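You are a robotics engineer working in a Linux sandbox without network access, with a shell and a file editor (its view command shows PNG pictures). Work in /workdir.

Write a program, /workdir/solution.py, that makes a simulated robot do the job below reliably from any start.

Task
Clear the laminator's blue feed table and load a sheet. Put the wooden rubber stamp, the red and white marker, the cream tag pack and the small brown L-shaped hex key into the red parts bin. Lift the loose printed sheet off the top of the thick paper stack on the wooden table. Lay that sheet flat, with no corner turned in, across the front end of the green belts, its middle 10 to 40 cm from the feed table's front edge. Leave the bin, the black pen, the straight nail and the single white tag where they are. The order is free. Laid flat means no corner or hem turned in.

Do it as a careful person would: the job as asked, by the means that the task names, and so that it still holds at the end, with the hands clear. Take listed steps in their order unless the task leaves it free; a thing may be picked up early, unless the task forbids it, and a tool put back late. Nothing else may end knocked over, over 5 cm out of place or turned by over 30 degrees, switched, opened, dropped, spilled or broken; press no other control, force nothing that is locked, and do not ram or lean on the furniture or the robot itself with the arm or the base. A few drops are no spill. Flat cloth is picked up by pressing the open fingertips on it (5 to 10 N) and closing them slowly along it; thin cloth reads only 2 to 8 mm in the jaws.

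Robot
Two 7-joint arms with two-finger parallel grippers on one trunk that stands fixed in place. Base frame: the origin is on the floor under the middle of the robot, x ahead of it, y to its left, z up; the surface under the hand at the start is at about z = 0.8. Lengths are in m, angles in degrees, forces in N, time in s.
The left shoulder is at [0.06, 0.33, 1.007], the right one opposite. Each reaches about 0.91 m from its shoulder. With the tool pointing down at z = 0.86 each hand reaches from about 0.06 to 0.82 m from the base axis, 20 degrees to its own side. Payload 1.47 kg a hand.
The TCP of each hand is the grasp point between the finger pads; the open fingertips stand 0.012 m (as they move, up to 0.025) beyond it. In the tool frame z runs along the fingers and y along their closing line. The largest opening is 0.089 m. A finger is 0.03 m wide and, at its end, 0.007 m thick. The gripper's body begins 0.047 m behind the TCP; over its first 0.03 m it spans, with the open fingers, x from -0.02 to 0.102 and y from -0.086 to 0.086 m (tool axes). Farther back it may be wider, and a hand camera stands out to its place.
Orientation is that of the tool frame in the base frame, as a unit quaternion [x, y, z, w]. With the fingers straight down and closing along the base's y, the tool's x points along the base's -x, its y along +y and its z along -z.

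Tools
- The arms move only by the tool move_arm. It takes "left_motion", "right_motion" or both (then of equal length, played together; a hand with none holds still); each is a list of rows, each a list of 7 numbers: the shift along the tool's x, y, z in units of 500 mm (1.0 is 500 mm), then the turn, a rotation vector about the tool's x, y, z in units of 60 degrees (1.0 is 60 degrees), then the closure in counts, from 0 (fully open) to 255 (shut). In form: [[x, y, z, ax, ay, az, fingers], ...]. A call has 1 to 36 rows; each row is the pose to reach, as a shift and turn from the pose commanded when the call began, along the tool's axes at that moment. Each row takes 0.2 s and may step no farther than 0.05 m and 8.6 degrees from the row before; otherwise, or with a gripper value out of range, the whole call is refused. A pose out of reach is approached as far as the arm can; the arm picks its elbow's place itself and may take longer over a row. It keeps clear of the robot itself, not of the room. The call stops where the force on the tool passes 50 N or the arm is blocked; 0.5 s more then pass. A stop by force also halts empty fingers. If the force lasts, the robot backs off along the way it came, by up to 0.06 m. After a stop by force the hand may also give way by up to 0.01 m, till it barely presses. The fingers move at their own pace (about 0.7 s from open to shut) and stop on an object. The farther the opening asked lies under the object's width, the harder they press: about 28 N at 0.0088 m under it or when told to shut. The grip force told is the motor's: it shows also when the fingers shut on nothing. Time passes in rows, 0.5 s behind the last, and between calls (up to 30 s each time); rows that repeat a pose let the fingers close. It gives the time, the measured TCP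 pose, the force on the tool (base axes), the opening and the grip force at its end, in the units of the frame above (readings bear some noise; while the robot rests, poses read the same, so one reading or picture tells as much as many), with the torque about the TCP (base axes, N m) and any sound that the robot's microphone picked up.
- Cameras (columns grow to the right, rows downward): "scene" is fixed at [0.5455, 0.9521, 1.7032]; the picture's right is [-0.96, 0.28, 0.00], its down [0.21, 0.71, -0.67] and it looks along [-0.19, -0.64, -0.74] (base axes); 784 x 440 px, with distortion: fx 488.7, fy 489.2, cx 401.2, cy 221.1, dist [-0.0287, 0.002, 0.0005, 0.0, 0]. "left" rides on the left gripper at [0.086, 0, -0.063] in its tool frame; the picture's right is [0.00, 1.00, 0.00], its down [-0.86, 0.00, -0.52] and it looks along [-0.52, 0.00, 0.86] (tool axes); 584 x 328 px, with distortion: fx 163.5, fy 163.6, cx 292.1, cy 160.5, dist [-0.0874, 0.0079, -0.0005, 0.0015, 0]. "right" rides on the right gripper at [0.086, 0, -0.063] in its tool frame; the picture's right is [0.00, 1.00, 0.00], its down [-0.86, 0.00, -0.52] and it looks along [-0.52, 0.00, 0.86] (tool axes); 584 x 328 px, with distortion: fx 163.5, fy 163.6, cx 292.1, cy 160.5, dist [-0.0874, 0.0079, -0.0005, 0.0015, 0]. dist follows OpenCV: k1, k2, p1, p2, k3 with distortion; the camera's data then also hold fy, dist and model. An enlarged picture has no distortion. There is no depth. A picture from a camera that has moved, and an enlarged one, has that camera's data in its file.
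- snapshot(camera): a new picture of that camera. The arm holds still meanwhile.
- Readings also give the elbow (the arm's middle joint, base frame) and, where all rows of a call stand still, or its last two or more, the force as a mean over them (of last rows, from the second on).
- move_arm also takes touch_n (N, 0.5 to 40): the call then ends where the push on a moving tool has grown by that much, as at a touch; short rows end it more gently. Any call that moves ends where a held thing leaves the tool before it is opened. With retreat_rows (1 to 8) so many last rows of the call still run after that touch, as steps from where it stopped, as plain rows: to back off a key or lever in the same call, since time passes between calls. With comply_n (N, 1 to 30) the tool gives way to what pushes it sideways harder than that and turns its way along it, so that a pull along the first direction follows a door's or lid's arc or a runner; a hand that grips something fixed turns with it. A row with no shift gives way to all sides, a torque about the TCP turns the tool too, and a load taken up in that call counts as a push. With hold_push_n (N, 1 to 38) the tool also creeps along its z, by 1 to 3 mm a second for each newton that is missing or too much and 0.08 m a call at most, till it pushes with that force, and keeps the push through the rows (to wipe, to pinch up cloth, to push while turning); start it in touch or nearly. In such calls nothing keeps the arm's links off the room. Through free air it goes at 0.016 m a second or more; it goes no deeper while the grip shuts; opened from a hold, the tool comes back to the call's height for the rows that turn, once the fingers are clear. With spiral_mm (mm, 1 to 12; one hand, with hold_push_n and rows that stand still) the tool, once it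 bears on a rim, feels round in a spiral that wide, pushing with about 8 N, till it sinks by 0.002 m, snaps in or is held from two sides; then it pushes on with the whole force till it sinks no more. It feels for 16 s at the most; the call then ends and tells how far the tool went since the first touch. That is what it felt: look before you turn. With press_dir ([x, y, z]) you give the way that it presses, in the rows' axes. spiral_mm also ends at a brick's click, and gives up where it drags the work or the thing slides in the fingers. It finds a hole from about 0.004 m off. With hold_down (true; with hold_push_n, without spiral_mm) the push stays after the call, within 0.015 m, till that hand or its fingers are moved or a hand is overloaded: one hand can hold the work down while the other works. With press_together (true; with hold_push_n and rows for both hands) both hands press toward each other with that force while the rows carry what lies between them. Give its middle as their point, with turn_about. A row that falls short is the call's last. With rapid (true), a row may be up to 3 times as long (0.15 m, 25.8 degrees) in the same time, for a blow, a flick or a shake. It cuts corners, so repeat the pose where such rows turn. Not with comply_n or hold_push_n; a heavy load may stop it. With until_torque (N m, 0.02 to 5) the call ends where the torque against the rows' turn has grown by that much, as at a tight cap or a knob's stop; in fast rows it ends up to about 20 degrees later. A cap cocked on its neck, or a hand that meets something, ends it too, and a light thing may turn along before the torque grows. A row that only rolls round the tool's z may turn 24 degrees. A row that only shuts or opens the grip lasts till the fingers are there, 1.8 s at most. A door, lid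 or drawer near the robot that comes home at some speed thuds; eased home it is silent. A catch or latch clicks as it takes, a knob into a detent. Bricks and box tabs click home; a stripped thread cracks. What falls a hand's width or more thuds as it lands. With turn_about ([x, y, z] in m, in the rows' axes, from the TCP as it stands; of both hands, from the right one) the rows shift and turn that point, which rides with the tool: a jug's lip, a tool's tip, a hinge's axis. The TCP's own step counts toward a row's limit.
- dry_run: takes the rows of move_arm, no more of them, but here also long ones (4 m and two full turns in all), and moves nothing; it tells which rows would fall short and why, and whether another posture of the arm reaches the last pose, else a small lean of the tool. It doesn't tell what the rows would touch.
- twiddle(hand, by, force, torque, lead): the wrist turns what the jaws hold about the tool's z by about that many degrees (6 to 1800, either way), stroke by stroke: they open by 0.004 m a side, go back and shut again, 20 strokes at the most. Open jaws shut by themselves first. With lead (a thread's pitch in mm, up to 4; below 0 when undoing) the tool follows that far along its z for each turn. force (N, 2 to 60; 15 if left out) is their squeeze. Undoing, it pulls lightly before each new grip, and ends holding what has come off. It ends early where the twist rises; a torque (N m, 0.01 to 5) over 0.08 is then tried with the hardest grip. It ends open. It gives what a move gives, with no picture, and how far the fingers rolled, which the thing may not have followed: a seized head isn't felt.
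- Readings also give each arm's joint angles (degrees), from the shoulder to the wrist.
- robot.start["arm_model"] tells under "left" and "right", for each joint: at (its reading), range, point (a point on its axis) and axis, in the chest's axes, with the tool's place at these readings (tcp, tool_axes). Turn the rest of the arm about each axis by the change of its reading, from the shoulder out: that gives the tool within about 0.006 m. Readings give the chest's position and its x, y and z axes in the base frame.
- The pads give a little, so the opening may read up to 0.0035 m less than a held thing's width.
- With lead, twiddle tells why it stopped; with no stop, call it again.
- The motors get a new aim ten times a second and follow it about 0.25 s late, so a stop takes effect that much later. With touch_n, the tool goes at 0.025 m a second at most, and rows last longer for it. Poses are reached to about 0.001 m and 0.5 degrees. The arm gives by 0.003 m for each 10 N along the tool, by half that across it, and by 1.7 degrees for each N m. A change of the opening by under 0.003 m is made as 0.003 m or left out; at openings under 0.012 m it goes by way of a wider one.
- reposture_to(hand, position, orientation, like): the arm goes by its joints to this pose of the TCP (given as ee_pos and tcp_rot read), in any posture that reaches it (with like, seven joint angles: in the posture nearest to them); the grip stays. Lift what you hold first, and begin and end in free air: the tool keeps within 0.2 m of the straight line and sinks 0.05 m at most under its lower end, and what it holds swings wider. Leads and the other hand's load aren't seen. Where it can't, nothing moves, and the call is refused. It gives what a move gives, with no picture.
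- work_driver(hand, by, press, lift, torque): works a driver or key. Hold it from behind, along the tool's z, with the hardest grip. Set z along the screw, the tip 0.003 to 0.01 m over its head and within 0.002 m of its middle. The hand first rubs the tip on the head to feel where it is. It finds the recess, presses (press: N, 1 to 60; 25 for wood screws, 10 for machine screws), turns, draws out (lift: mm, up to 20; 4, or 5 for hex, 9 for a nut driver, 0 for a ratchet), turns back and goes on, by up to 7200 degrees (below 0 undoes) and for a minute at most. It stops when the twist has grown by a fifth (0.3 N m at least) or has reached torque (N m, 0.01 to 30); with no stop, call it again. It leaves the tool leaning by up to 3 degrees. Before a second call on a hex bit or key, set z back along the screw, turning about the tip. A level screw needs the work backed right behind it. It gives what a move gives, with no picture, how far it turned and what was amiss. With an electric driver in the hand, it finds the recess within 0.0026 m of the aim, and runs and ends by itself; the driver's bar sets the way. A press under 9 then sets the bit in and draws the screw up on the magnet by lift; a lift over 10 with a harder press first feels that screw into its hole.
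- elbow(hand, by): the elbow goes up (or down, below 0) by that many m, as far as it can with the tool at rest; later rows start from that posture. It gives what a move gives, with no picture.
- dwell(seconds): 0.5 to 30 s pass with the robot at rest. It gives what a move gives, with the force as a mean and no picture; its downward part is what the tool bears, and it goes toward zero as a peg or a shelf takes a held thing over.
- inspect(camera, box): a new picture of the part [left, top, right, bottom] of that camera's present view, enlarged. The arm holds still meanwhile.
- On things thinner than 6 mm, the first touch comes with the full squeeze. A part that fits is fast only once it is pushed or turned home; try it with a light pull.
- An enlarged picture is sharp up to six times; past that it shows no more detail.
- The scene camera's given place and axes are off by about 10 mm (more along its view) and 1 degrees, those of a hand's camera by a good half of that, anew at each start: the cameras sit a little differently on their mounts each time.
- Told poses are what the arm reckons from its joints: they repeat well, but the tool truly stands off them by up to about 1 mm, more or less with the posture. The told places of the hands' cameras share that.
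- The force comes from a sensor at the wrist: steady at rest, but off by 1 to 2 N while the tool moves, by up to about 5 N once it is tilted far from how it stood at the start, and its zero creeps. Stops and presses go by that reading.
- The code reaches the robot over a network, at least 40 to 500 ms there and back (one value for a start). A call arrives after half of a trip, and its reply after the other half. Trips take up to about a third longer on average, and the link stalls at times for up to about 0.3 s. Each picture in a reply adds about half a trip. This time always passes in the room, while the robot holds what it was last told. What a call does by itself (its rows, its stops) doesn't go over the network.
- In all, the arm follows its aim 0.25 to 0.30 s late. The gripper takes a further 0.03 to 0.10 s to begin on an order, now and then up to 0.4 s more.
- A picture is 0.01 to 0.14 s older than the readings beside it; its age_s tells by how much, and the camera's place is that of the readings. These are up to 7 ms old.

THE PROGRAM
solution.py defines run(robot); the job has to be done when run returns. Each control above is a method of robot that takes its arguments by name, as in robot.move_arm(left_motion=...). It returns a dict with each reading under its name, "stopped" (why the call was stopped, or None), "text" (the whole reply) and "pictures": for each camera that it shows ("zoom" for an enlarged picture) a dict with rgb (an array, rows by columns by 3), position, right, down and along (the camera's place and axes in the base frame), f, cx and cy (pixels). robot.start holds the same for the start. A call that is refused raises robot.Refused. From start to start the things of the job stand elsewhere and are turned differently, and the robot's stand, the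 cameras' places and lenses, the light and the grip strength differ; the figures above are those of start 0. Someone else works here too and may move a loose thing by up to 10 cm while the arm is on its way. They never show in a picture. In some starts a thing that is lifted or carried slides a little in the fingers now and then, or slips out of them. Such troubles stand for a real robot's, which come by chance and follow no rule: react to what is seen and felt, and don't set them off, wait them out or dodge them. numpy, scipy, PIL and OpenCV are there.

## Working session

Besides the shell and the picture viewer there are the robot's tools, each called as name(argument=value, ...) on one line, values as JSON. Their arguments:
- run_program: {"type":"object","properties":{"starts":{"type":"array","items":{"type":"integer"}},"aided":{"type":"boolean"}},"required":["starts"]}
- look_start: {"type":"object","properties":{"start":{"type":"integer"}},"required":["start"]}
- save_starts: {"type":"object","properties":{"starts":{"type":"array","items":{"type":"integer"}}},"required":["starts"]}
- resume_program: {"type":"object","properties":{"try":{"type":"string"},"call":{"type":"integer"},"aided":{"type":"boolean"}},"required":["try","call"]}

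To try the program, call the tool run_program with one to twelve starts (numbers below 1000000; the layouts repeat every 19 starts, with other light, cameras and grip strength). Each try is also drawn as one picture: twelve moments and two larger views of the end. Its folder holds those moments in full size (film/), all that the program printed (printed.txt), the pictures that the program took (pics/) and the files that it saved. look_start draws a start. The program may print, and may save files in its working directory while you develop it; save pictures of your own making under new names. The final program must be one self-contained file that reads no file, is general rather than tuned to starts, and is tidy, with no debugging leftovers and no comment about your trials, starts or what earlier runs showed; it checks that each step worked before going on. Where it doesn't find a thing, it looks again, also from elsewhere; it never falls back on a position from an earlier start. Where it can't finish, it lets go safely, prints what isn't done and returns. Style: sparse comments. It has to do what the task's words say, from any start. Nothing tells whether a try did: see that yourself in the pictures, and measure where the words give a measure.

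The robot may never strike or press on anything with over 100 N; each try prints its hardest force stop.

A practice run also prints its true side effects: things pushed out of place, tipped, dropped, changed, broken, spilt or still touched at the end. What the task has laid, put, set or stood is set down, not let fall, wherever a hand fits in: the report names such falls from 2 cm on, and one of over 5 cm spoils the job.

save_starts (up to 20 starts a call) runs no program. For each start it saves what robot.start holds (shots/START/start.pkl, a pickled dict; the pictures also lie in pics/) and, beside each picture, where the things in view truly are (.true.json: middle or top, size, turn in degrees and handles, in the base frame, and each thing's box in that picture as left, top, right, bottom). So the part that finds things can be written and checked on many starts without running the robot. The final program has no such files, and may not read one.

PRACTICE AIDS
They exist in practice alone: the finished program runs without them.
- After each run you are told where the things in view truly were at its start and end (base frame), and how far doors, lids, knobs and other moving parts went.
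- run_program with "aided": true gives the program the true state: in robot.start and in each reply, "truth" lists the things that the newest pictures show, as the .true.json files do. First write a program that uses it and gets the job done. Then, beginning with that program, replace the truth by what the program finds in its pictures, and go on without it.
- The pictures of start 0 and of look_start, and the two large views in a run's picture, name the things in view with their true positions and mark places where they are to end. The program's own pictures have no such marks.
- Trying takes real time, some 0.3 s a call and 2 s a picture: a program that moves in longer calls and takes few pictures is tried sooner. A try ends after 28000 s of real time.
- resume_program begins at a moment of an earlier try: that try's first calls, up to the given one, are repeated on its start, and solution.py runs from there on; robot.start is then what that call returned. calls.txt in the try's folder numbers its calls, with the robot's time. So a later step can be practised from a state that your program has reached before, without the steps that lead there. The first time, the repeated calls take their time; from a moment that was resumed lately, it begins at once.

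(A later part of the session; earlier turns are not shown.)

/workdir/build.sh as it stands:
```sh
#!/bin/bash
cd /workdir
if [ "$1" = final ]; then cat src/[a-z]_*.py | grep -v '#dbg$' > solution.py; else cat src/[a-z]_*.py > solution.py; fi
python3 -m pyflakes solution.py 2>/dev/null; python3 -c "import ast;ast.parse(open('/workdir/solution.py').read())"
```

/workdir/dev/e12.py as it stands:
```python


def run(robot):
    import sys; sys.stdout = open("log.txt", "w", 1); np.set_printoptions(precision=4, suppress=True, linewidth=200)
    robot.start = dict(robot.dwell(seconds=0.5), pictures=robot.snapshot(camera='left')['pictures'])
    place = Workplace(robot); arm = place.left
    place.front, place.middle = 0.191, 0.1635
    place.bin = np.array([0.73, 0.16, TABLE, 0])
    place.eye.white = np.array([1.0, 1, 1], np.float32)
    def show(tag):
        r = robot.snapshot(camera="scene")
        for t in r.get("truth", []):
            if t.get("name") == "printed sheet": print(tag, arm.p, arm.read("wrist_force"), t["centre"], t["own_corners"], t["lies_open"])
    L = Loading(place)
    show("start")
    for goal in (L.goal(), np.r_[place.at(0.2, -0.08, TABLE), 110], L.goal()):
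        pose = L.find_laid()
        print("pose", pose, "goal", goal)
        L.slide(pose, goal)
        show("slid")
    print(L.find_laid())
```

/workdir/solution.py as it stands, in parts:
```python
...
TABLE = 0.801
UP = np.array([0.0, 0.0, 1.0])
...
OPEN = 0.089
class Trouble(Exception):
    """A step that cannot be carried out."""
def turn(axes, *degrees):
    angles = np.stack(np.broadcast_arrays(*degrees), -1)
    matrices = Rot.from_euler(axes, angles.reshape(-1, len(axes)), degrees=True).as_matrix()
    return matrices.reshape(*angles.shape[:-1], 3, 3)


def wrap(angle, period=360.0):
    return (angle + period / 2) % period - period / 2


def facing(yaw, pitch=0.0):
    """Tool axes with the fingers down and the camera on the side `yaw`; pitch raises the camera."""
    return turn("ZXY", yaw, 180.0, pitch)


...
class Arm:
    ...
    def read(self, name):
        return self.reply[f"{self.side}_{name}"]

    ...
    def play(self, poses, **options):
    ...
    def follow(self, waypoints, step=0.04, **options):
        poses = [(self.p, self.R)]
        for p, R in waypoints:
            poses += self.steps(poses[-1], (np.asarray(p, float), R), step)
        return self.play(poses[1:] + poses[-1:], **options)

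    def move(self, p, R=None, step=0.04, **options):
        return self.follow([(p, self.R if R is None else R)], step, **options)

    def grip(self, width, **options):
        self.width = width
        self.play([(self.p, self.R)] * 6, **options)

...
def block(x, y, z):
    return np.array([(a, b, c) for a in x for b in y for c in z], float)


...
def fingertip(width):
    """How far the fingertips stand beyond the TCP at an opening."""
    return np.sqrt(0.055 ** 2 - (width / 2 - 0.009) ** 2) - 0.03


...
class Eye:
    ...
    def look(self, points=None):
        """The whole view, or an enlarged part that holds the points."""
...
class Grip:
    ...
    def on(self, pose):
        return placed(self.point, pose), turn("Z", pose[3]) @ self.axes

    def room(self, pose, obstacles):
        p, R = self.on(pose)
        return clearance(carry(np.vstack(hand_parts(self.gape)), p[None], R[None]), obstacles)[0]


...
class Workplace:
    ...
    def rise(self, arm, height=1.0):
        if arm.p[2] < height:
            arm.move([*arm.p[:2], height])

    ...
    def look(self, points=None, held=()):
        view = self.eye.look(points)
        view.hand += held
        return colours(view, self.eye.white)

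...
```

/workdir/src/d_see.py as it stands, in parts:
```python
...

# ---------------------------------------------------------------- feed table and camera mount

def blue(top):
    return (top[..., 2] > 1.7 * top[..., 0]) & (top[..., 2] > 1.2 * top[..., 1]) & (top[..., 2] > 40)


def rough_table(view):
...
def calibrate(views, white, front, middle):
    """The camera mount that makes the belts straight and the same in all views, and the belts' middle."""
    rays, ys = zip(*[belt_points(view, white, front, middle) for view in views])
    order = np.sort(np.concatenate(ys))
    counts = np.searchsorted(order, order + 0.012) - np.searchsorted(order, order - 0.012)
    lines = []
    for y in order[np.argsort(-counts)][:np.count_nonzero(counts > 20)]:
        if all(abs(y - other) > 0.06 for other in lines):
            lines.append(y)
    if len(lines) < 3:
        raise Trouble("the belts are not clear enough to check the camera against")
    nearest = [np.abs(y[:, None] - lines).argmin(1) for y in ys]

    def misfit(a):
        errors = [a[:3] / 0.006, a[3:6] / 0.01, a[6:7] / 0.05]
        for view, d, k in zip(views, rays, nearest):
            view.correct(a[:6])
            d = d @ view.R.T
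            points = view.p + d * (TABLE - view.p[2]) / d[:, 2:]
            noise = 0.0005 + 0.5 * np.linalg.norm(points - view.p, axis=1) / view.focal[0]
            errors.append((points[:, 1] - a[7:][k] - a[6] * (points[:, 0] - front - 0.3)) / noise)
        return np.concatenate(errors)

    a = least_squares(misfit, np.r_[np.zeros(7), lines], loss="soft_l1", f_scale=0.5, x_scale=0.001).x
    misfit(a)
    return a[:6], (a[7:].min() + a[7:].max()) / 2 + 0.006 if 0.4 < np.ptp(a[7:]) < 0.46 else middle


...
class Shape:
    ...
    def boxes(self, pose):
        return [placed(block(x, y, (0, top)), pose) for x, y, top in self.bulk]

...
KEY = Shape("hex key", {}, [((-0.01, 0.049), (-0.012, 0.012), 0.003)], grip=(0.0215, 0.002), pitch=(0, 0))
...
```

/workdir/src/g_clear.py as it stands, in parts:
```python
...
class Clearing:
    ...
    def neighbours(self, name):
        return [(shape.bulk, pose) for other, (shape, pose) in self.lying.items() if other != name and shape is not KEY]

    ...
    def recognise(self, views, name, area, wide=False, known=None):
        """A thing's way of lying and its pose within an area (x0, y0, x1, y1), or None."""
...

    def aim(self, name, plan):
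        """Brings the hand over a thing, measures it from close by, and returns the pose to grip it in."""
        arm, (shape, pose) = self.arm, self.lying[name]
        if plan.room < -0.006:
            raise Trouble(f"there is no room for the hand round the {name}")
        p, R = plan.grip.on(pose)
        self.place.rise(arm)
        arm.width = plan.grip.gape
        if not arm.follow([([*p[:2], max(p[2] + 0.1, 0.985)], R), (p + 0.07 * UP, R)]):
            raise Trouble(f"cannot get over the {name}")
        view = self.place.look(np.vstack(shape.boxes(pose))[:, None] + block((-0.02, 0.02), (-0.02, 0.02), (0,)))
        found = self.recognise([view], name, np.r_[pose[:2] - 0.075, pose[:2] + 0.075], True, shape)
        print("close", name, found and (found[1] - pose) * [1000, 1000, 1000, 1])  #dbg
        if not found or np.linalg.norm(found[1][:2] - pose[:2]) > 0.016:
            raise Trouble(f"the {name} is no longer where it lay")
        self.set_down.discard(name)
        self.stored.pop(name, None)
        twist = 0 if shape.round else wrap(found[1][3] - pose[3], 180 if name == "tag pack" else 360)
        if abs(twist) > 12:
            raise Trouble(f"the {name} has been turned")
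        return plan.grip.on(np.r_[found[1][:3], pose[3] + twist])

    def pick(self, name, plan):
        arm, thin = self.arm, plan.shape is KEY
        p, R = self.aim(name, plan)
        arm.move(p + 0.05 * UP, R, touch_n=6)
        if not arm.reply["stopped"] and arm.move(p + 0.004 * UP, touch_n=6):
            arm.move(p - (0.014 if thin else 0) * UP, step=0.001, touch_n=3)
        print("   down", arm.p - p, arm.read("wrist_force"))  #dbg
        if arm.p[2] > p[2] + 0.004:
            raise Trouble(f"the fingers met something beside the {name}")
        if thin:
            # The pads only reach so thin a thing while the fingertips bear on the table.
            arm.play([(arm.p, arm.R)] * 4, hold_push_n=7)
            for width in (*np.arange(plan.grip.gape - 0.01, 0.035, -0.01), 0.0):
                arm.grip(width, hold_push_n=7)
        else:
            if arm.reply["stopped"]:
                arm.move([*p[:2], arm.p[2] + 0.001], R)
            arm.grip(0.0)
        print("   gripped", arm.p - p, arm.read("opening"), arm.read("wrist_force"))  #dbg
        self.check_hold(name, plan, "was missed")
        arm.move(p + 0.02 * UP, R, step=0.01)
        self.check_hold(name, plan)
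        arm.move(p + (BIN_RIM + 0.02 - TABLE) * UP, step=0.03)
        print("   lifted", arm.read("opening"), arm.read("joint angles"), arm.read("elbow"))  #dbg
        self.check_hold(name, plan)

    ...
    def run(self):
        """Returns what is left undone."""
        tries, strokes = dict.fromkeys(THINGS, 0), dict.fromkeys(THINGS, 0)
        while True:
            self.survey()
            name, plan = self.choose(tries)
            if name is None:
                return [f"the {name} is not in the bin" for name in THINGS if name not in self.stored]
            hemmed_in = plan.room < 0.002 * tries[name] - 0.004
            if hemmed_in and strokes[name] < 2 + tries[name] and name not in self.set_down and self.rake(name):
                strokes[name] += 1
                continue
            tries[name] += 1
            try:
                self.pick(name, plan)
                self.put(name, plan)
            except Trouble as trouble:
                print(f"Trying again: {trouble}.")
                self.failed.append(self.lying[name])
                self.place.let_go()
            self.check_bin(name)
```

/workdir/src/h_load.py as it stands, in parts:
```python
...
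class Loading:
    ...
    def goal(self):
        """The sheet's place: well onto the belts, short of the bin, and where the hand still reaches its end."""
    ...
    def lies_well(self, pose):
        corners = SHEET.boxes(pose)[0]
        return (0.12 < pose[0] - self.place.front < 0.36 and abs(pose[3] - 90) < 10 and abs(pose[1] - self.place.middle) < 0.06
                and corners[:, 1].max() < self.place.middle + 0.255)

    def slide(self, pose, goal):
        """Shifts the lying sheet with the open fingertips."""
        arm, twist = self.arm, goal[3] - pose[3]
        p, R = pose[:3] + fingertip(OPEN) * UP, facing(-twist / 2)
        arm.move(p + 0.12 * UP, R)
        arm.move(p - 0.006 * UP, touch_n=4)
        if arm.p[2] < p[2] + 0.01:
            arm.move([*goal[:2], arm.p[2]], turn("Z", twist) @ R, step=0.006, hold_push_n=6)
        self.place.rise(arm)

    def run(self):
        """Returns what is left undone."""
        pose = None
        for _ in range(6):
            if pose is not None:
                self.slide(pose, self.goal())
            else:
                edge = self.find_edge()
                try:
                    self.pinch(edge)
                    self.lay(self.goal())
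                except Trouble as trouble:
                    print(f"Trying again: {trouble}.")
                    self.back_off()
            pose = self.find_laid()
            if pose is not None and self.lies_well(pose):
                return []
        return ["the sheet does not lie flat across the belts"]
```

```bash
cd /workdir && python3 - <<'EOF'
import re
def sub(f,a,b):
    s=open(f).read(); assert s.count(a)==1,(f,a,s.count(a)); open(f,'w').write(s.replace(a,b))
sub('src/d_see.py','''    return a[:6], (a[7:].min() + a[7:].max()) / 2 + 0.006 if 0.4 < np.ptp(a[7:]) < 0.46 else middle
''','''    middles = a[7:, None] - BELTS
    return a[:6], np.median(middles[np.arange(len(lines)), abs(middles - middle).argmin(1)])
''')
sub('src/d_see.py','''# ---------------------------------------------------------------- feed table and camera mount

''','''# ---------------------------------------------------------------- feed table and camera mount

BELTS = np.array([-0.222, -0.09, 0.0, 0.1075, 0.209])       # from the middle of the feed table


''')
s=open('src/g_clear.py').read()
a=s.index('    def aim(self'); b=s.index('        arm.move(p + 0.05 * UP, R, touch_n=6)')
s=s[:a]+'''    def hover(self, name, plan):
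        if plan.room < -0.006:
            raise Trouble(f"there is no room for the hand round the {name}")
        p, R = plan.grip.on(self.lying[name][1])
        self.place.rise(self.arm)
        self.arm.width = plan.grip.gape
        if not self.arm.follow([([*p[:2], max(p[2] + 0.1, 0.985)], R), (p + 0.07 * UP, R)]):
            raise Trouble(f"cannot get over the {name}")

    def aim(self, name, plan):
        """Brings the hand over a thing and measures it from close by; returns a plan that suits how it lies."""
        self.hover(name, plan)
        for seed in (1, 2):
            shape, pose = self.lying[name]
            view = self.place.look(np.vstack(shape.boxes(pose))[:, None] + block((-0.02, 0.02), (-0.02, 0.02), (0,)))
            found = self.recognise([view], name, np.r_[pose[:2] - 0.075, pose[:2] + 0.075], True, shape)
            print("close", name, found and (found[1] - pose) * [1000, 1000, 1000, 1])  #dbg
            if not found:
                raise Trouble(f"the {name} is no longer where it lay")
            self.set_down.discard(name)
            self.stored.pop(name, None)
            twist = 0 if shape.round else wrap(found[1][3] - pose[3], 180 if name == "tag pack" else 360)
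            self.lying[name] = shape, np.r_[found[1][:3], pose[3] + twist]
            if np.linalg.norm(found[1][:2] - pose[:2]) < 0.012 and abs(twist) < 12:
                break
            plan = self.plan(name, seed)
            if plan.grip.room(self.lying[name][1], self.neighbours(name)) < 0.002:
                raise Trouble(f"the {name} lies too close to something else")
            self.hover(name, plan)
        return plan

    def pick(self, name, plan):
        arm, thin = self.arm, plan.shape is KEY
        p, R = plan.grip.on(self.lying[name][1])
'''+s[b:]
open('src/g_clear.py','w').write(s)
sub('src/g_clear.py','''                self.pick(name, plan)
''','''                plan = self.aim(name, plan)
                self.pick(name, plan)
''')
sub('src/h_load.py','''            arm.move([*goal[:2], arm.p[2]], turn''','''            arm.play([(arm.p, arm.R)] * 8, hold_push_n=6)
            arm.move([*goal[:2], arm.p[2]], turn''')
sub('src/h_load.py','abs(pose[1] - self.place.middle) < 0.06','abs(pose[1] - self.place.middle) < 0.04')
EOF
cat src/[a-y]_*.py dev/e12.py > solution.py
```

```text
(no output)
```

resume_program(try="020_start119", call=159, aided=true)

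```text
start 119: the program ran to its end; ended at 429 s after 31 calls; force stops 0; side effects: none; picture: runs/024_start119/film.png
truly, at the start (base frame, m): rubber stamp middle [0.502, 0.271, 0.84], turned -150.0 degrees; parts bin middle [0.73, 0.16, 0.864], turned 0.0 degrees; outsize tag pack middle [0.367, 0.372, 0.819], turned 165.0 degrees; marker pen middle [0.381, 0.019, 0.809], turned -6.0 degrees; printed sheet middle [0.395, 0.761, 1.048], its own corners [[0.2, 0.955, 1.048], [0.291, 0.507, 1.048], [0.59, 0.568, 1.048], [0.499, 1.016, 1.048]], 100% lying open; feed belts top [0.44, 0.165, 0.802], turned -90.0 degrees; printed sheet bundle middle [0.394, 0.791, 1.032], turned -79.0 degrees; printed sheet bundle middle [0.395, 0.791, 1.009], turned -78.0 degrees; guide clamp screw middle [0.5, 0.538, 0.859], turned to 0.0 degrees (shut 0.0, open 180.0); printed sheet bundle middle [0.396, 0.791, 0.987], turned -79.0 degrees; printed sheet bundle middle [0.395, 0.791, 0.964], turned -79.0 degrees; front belt roller middle [0.254, 0.166, 0.774], turned to 0.0 degrees (shut 0.0, open 360.0); printed sheet bundle middle [0.395, 0.791, 0.941], turned -79.0 degrees; blank tag middle [0.487, 0.461, 0.8], its own corners [[0.434, 0.471, 0.8], [0.443, 0.43, 0.8], [0.539, 0.451, 0.8], [0.53, 0.492, 0.8]], 100% lying open; side guide middle [0.576, 0.447, 0.823], slid to 0.0 (shut 0.0, open 0.03); pen cap middle [0.551, 0.443, 0.805], turned -89.0 degrees
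truly, at the end (base frame, m): rubber stamp middle [0.756, 0.103, 0.844], turned -111.0 degrees; parts bin middle [0.73, 0.16, 0.864], turned 0.0 degrees; outsize tag pack middle [0.728, 0.194, 0.834], turned 132.0 degrees; marker pen middle [0.75, 0.162, 0.816], turned -117.0 degrees; printed sheet middle [0.402, 0.097, 0.802], its own corners [[0.209, 0.292, 0.802], [0.296, -0.156, 0.801], [0.595, -0.098, 0.802], [0.508, 0.351, 0.801]], 100% lying open; feed belts top [0.44, 0.165, 0.802], turned -90.0 degrees; front belt roller middle [0.254, 0.166, 0.774], turned to 0.0 degrees (shut 0.0, open 360.0)
truly, parts that move: guide clamp screw turns from 0 (shut) to 180 (open) degrees: 0 at the start, 0 to 0 on the way, 0 at the end; front belt roller turns from 0 (shut) to 360 (open) degrees: 0 at the start, 0 to 0 on the way, 0 at the end; side guide slides from 0 (shut) to 30 (open) mm: 0 at the start, 0 to 0 on the way, 0 at the end
```

```bash
cd /workdir && cut -c1-420 runs/024_start119/log.txt | grep -v stand
```

```text
start [0.3904 0.1525 1.1796] [-0.3, 0.0, -0.6] [0.439, 0.121, 0.802] [[0.288, 0.351, 0.801], [0.284, -0.106, 0.802], [0.589, -0.109, 0.802], [0.593, 0.348, 0.801]] 1.0
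laid (array([  0.4396,   0.1216,   0.801 , -90.6121]), 40520.0) 0.8536636750516159
pose [ 0.4396  0.1216  0.801  89.3879] goal [ 0.436   0.1555  0.801  90.    ]
   stop left stopped in row 5 (left hand): the force on the tool changed by as much as was asked; the c [0.4414, 0.1203, 0.8148] [0.0, -0.4, 0.9] 0.0888
slid [0.437  0.1547 0.996 ] [0.2, -0.4, -0.6] [0.439, 0.121, 0.802] [[0.288, 0.351, 0.801], [0.285, -0.106, 0.802], [0.59, -0.109, 0.802], [0.593, 0.348, 0.801]] 1.0
laid (array([ 0.4413,  0.1211,  0.801 , 89.9136]), 40449.0) 0.8520422134687086
pose [ 0.4413  0.1211  0.801  89.9136] goal [  0.391    0.0835   0.801  110.    ]
   stop left stopped in row 4 (left hand): the force on the tool changed by as much as was asked; the c [0.4412, 0.12, 0.8151] [-0.5, -0.1, 0.2] 0.0888
slid [0.3938 0.0838 1.    ] [0.1, -0.3, -0.4] [0.401, 0.096, 0.802] [[0.207, 0.291, 0.802], [0.296, -0.158, 0.801], [0.595, -0.098, 0.802], [0.507, 0.35, 0.802]] 1.0
laid (array([  0.4033,   0.0974,   0.801 , -79.2692]), 39751.0) 0.857090493542336
pose [  0.4033   0.0974   0.801  100.7308] goal [ 0.436   0.1555  0.801  90.    ]
   stop left stopped in row 5 (left hand): the force on the tool changed by as much as was asked; the c [0.4032, 0.0961, 0.8148] [-0.1, 0.2, 0.7] 0.0888
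slid [0.4359 0.1556 0.9965] [0.0, 0.3, -0.2] [0.402, 0.097, 0.802] [[0.209, 0.292, 0.802], [0.296, -0.156, 0.801], [0.595, -0.098, 0.802], [0.508, 0.351, 0.801]] 1.0
laid (array([  0.4038,   0.0986,   0.801 , 100.468 ]), 40215.0) 0.8558021748845523
[  0.4038   0.0986   0.801  100.468 ]
```

```bash
cd /workdir && python3 - <<'EOF'
s=open('src/h_load.py').read()
a=s.index('    def slide(self'); b=s.index('    def run(self)')
s=s[:a]+'''    def slide(self, pose, goal):
        """Shifts the lying sheet with the open fingertips, pressing between two belts where it slips most easily."""
        arm, twist = self.arm, goal[3] - pose[3]
        y = self.place.middle + BELTS[2:4].mean() - (goal[1] - pose[1]) / 2
        p, R = np.array([pose[0], y, TABLE + fingertip(OPEN)]), facing(-90 - twist / 2)
        end = goal[:3] + turn("Z", twist) @ (p - pose[:3])
        arm.move(p + 0.12 * UP, R)
        arm.move(p - 0.006 * UP, touch_n=2)
        if arm.p[2] < p[2] + 0.01:
            arm.play([(arm.p, arm.R)] * 6, hold_push_n=4)
            arm.move([*end[:2], arm.p[2]], turn("Z", twist) @ R, step=0.004, hold_push_n=4)
        self.place.rise(arm)

'''+s[b:]
open('src/h_load.py','w').write(s)
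EOF
cat src/[a-y]_*.py dev/e12.py > solution.py
```

```text
(no output)
```

resume_program(try="020_start119", call=159, aided=true)

```text
start 119: the program ran to its end; ended at 444 s after 31 calls; force stops 0; side effects: none; picture: runs/025_start119/film.png
truly, at the start (base frame, m): rubber stamp middle [0.502, 0.271, 0.84], turned -150.0 degrees; parts bin middle [0.73, 0.16, 0.864], turned 0.0 degrees; outsize tag pack middle [0.367, 0.372, 0.819], turned 165.0 degrees; marker pen middle [0.381, 0.019, 0.809], turned -6.0 degrees; printed sheet middle [0.395, 0.761, 1.048], its own corners [[0.2, 0.955, 1.048], [0.291, 0.507, 1.048], [0.59, 0.568, 1.048], [0.499, 1.016, 1.048]], 100% lying open; feed belts top [0.44, 0.165, 0.802], turned -90.0 degrees; printed sheet bundle middle [0.394, 0.791, 1.032], turned -79.0 degrees; printed sheet bundle middle [0.395, 0.791, 1.009], turned -78.0 degrees; guide clamp screw middle [0.5, 0.538, 0.859], turned to 0.0 degrees (shut 0.0, open 180.0); printed sheet bundle middle [0.396, 0.791, 0.987], turned -79.0 degrees; printed sheet bundle middle [0.395, 0.791, 0.964], turned -79.0 degrees; front belt roller middle [0.254, 0.166, 0.774], turned to 0.0 degrees (shut 0.0, open 360.0); printed sheet bundle middle [0.395, 0.791, 0.941], turned -79.0 degrees; blank tag middle [0.487, 0.461, 0.8], its own corners [[0.434, 0.471, 0.8], [0.443, 0.43, 0.8], [0.539, 0.451, 0.8], [0.53, 0.492, 0.8]], 100% lying open; side guide middle [0.576, 0.447, 0.823], slid to 0.0 (shut 0.0, open 0.03); pen cap middle [0.551, 0.443, 0.805], turned -89.0 degrees
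truly, at the end (base frame, m): rubber stamp middle [0.756, 0.103, 0.844], turned -111.0 degrees; parts bin middle [0.73, 0.16, 0.864], turned 0.0 degrees; outsize tag pack middle [0.728, 0.194, 0.834], turned 132.0 degrees; marker pen middle [0.75, 0.162, 0.816], turned -117.0 degrees; printed sheet middle [0.418, 0.126, 0.802], its own corners [[0.232, 0.328, 0.802], [0.303, -0.123, 0.802], [0.604, -0.076, 0.802], [0.529, 0.371, 0.802]], 100% lying open; feed belts top [0.44, 0.165, 0.802], turned -90.0 degrees; front belt roller middle [0.254, 0.166, 0.774], turned to 0.0 degrees (shut 0.0, open 360.0)
truly, parts that move: guide clamp screw turns from 0 (shut) to 180 (open) degrees: 0 at the start, 0 to 0 on the way, 0 at the end; front belt roller turns from 0 (shut) to 360 (open) degrees: 0 at the start, 0 to 0 on the way, 0 at the end; side guide slides from 0 (shut) to 30 (open) mm: 0 at the start, 0 to 0 on the way, 0 at the end
```

```bash
cd /workdir && cut -c1-420 runs/025_start119/log.txt | grep -v stand
```

```text
start [0.3904 0.1525 1.1796] [-0.3, -0.1, -0.6] [0.439, 0.121, 0.802] [[0.288, 0.351, 0.801], [0.284, -0.106, 0.802], [0.589, -0.109, 0.802], [0.593, 0.348, 0.801]] 1.0
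laid (array([ 0.4396,  0.1215,  0.801 , 89.2565]), 40626.0) 0.8530931082272899
pose [ 0.4396  0.1215  0.801  89.2565] goal [ 0.436   0.1555  0.801  90.    ]
   stop left stopped in row 5 (left hand): the force on the tool changed by as much as was asked; the c [0.4406, 0.1997, 0.8147] [-0.2, 0.0, 0.9] 0.0888
slid [0.4363 0.2338 0.9976] [0.0, 0.0, -0.4] [0.439, 0.122, 0.802] [[0.287, 0.351, 0.801], [0.287, -0.106, 0.802], [0.591, -0.107, 0.802], [0.592, 0.35, 0.801]] 1.0
laid (array([  0.4401,   0.1213,   0.801 , -90.1764]), 40605.0) 0.853243396583244
pose [ 0.4401  0.1213  0.801  89.8236] goal [  0.391    0.0835   0.801  110.    ]
   stop left stopped in row 5 (left hand): the force on the tool changed by as much as was asked; the c [0.4395, 0.2361, 0.8145] [-0.7, 0.0, 1.6] 0.0888
slid [0.351 0.192 0.997] [0.3, -0.1, -0.4] [0.399, 0.092, 0.802] [[0.195, 0.276, 0.802], [0.307, -0.167, 0.801], [0.603, -0.093, 0.802], [0.491, 0.351, 0.801]] 1.0
laid (array([  0.4005,   0.0931,   0.801 , -76.2052]), 40109.0) 0.8555126591728345
pose [  0.4005   0.0931   0.801  103.7948] goal [ 0.436   0.1555  0.801  90.    ]
   stop left stopped in row 5 (left hand): the force on the tool changed by as much as was asked; the c [0.4017, 0.1858, 0.8149] [-0.9, -0.1, 1.1] 0.0888
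slid [0.4582 0.2458 1.    ] [0.0, -0.2, -0.1] [0.418, 0.126, 0.802] [[0.232, 0.328, 0.802], [0.303, -0.123, 0.802], [0.604, -0.076, 0.802], [0.529, 0.371, 0.802]] 1.0
laid (array([  0.4194,   0.1273,   0.801 , -81.3718]), 41027.0) 0.8572115083261946
[ 0.4194  0.1273  0.801  98.6282]
```

```bash
cd /workdir && python3 - <<'EOF'
s=open('src/h_load.py').read()
a=s.index('    def slide(self'); b=s.index('    def run(self)')
s=s[:a]+'''    def slide(self, pose, goal):
        """Shifts the lying sheet with the open fingertips."""
        arm, twist = self.arm, goal[3] - pose[3]
        p, R = pose[:3] + fingertip(OPEN) * UP, facing(-twist / 2)
        arm.move(p + 0.12 * UP, R)
        arm.move(p - 0.006 * UP, touch_n=4)
        if arm.p[2] < p[2] + 0.01:
            arm.move([*goal[:2], arm.p[2]], turn("Z", twist) @ R, step=0.006, hold_push_n=6)
        self.place.rise(arm)

'''+s[b:]
s=s.replace('abs(pose[1] - self.place.middle) < 0.04','abs(pose[1] - self.place.middle) < 0.06')
open('src/h_load.py','w').write(s)
EOF
./build.sh
```

```text
(no output)
```

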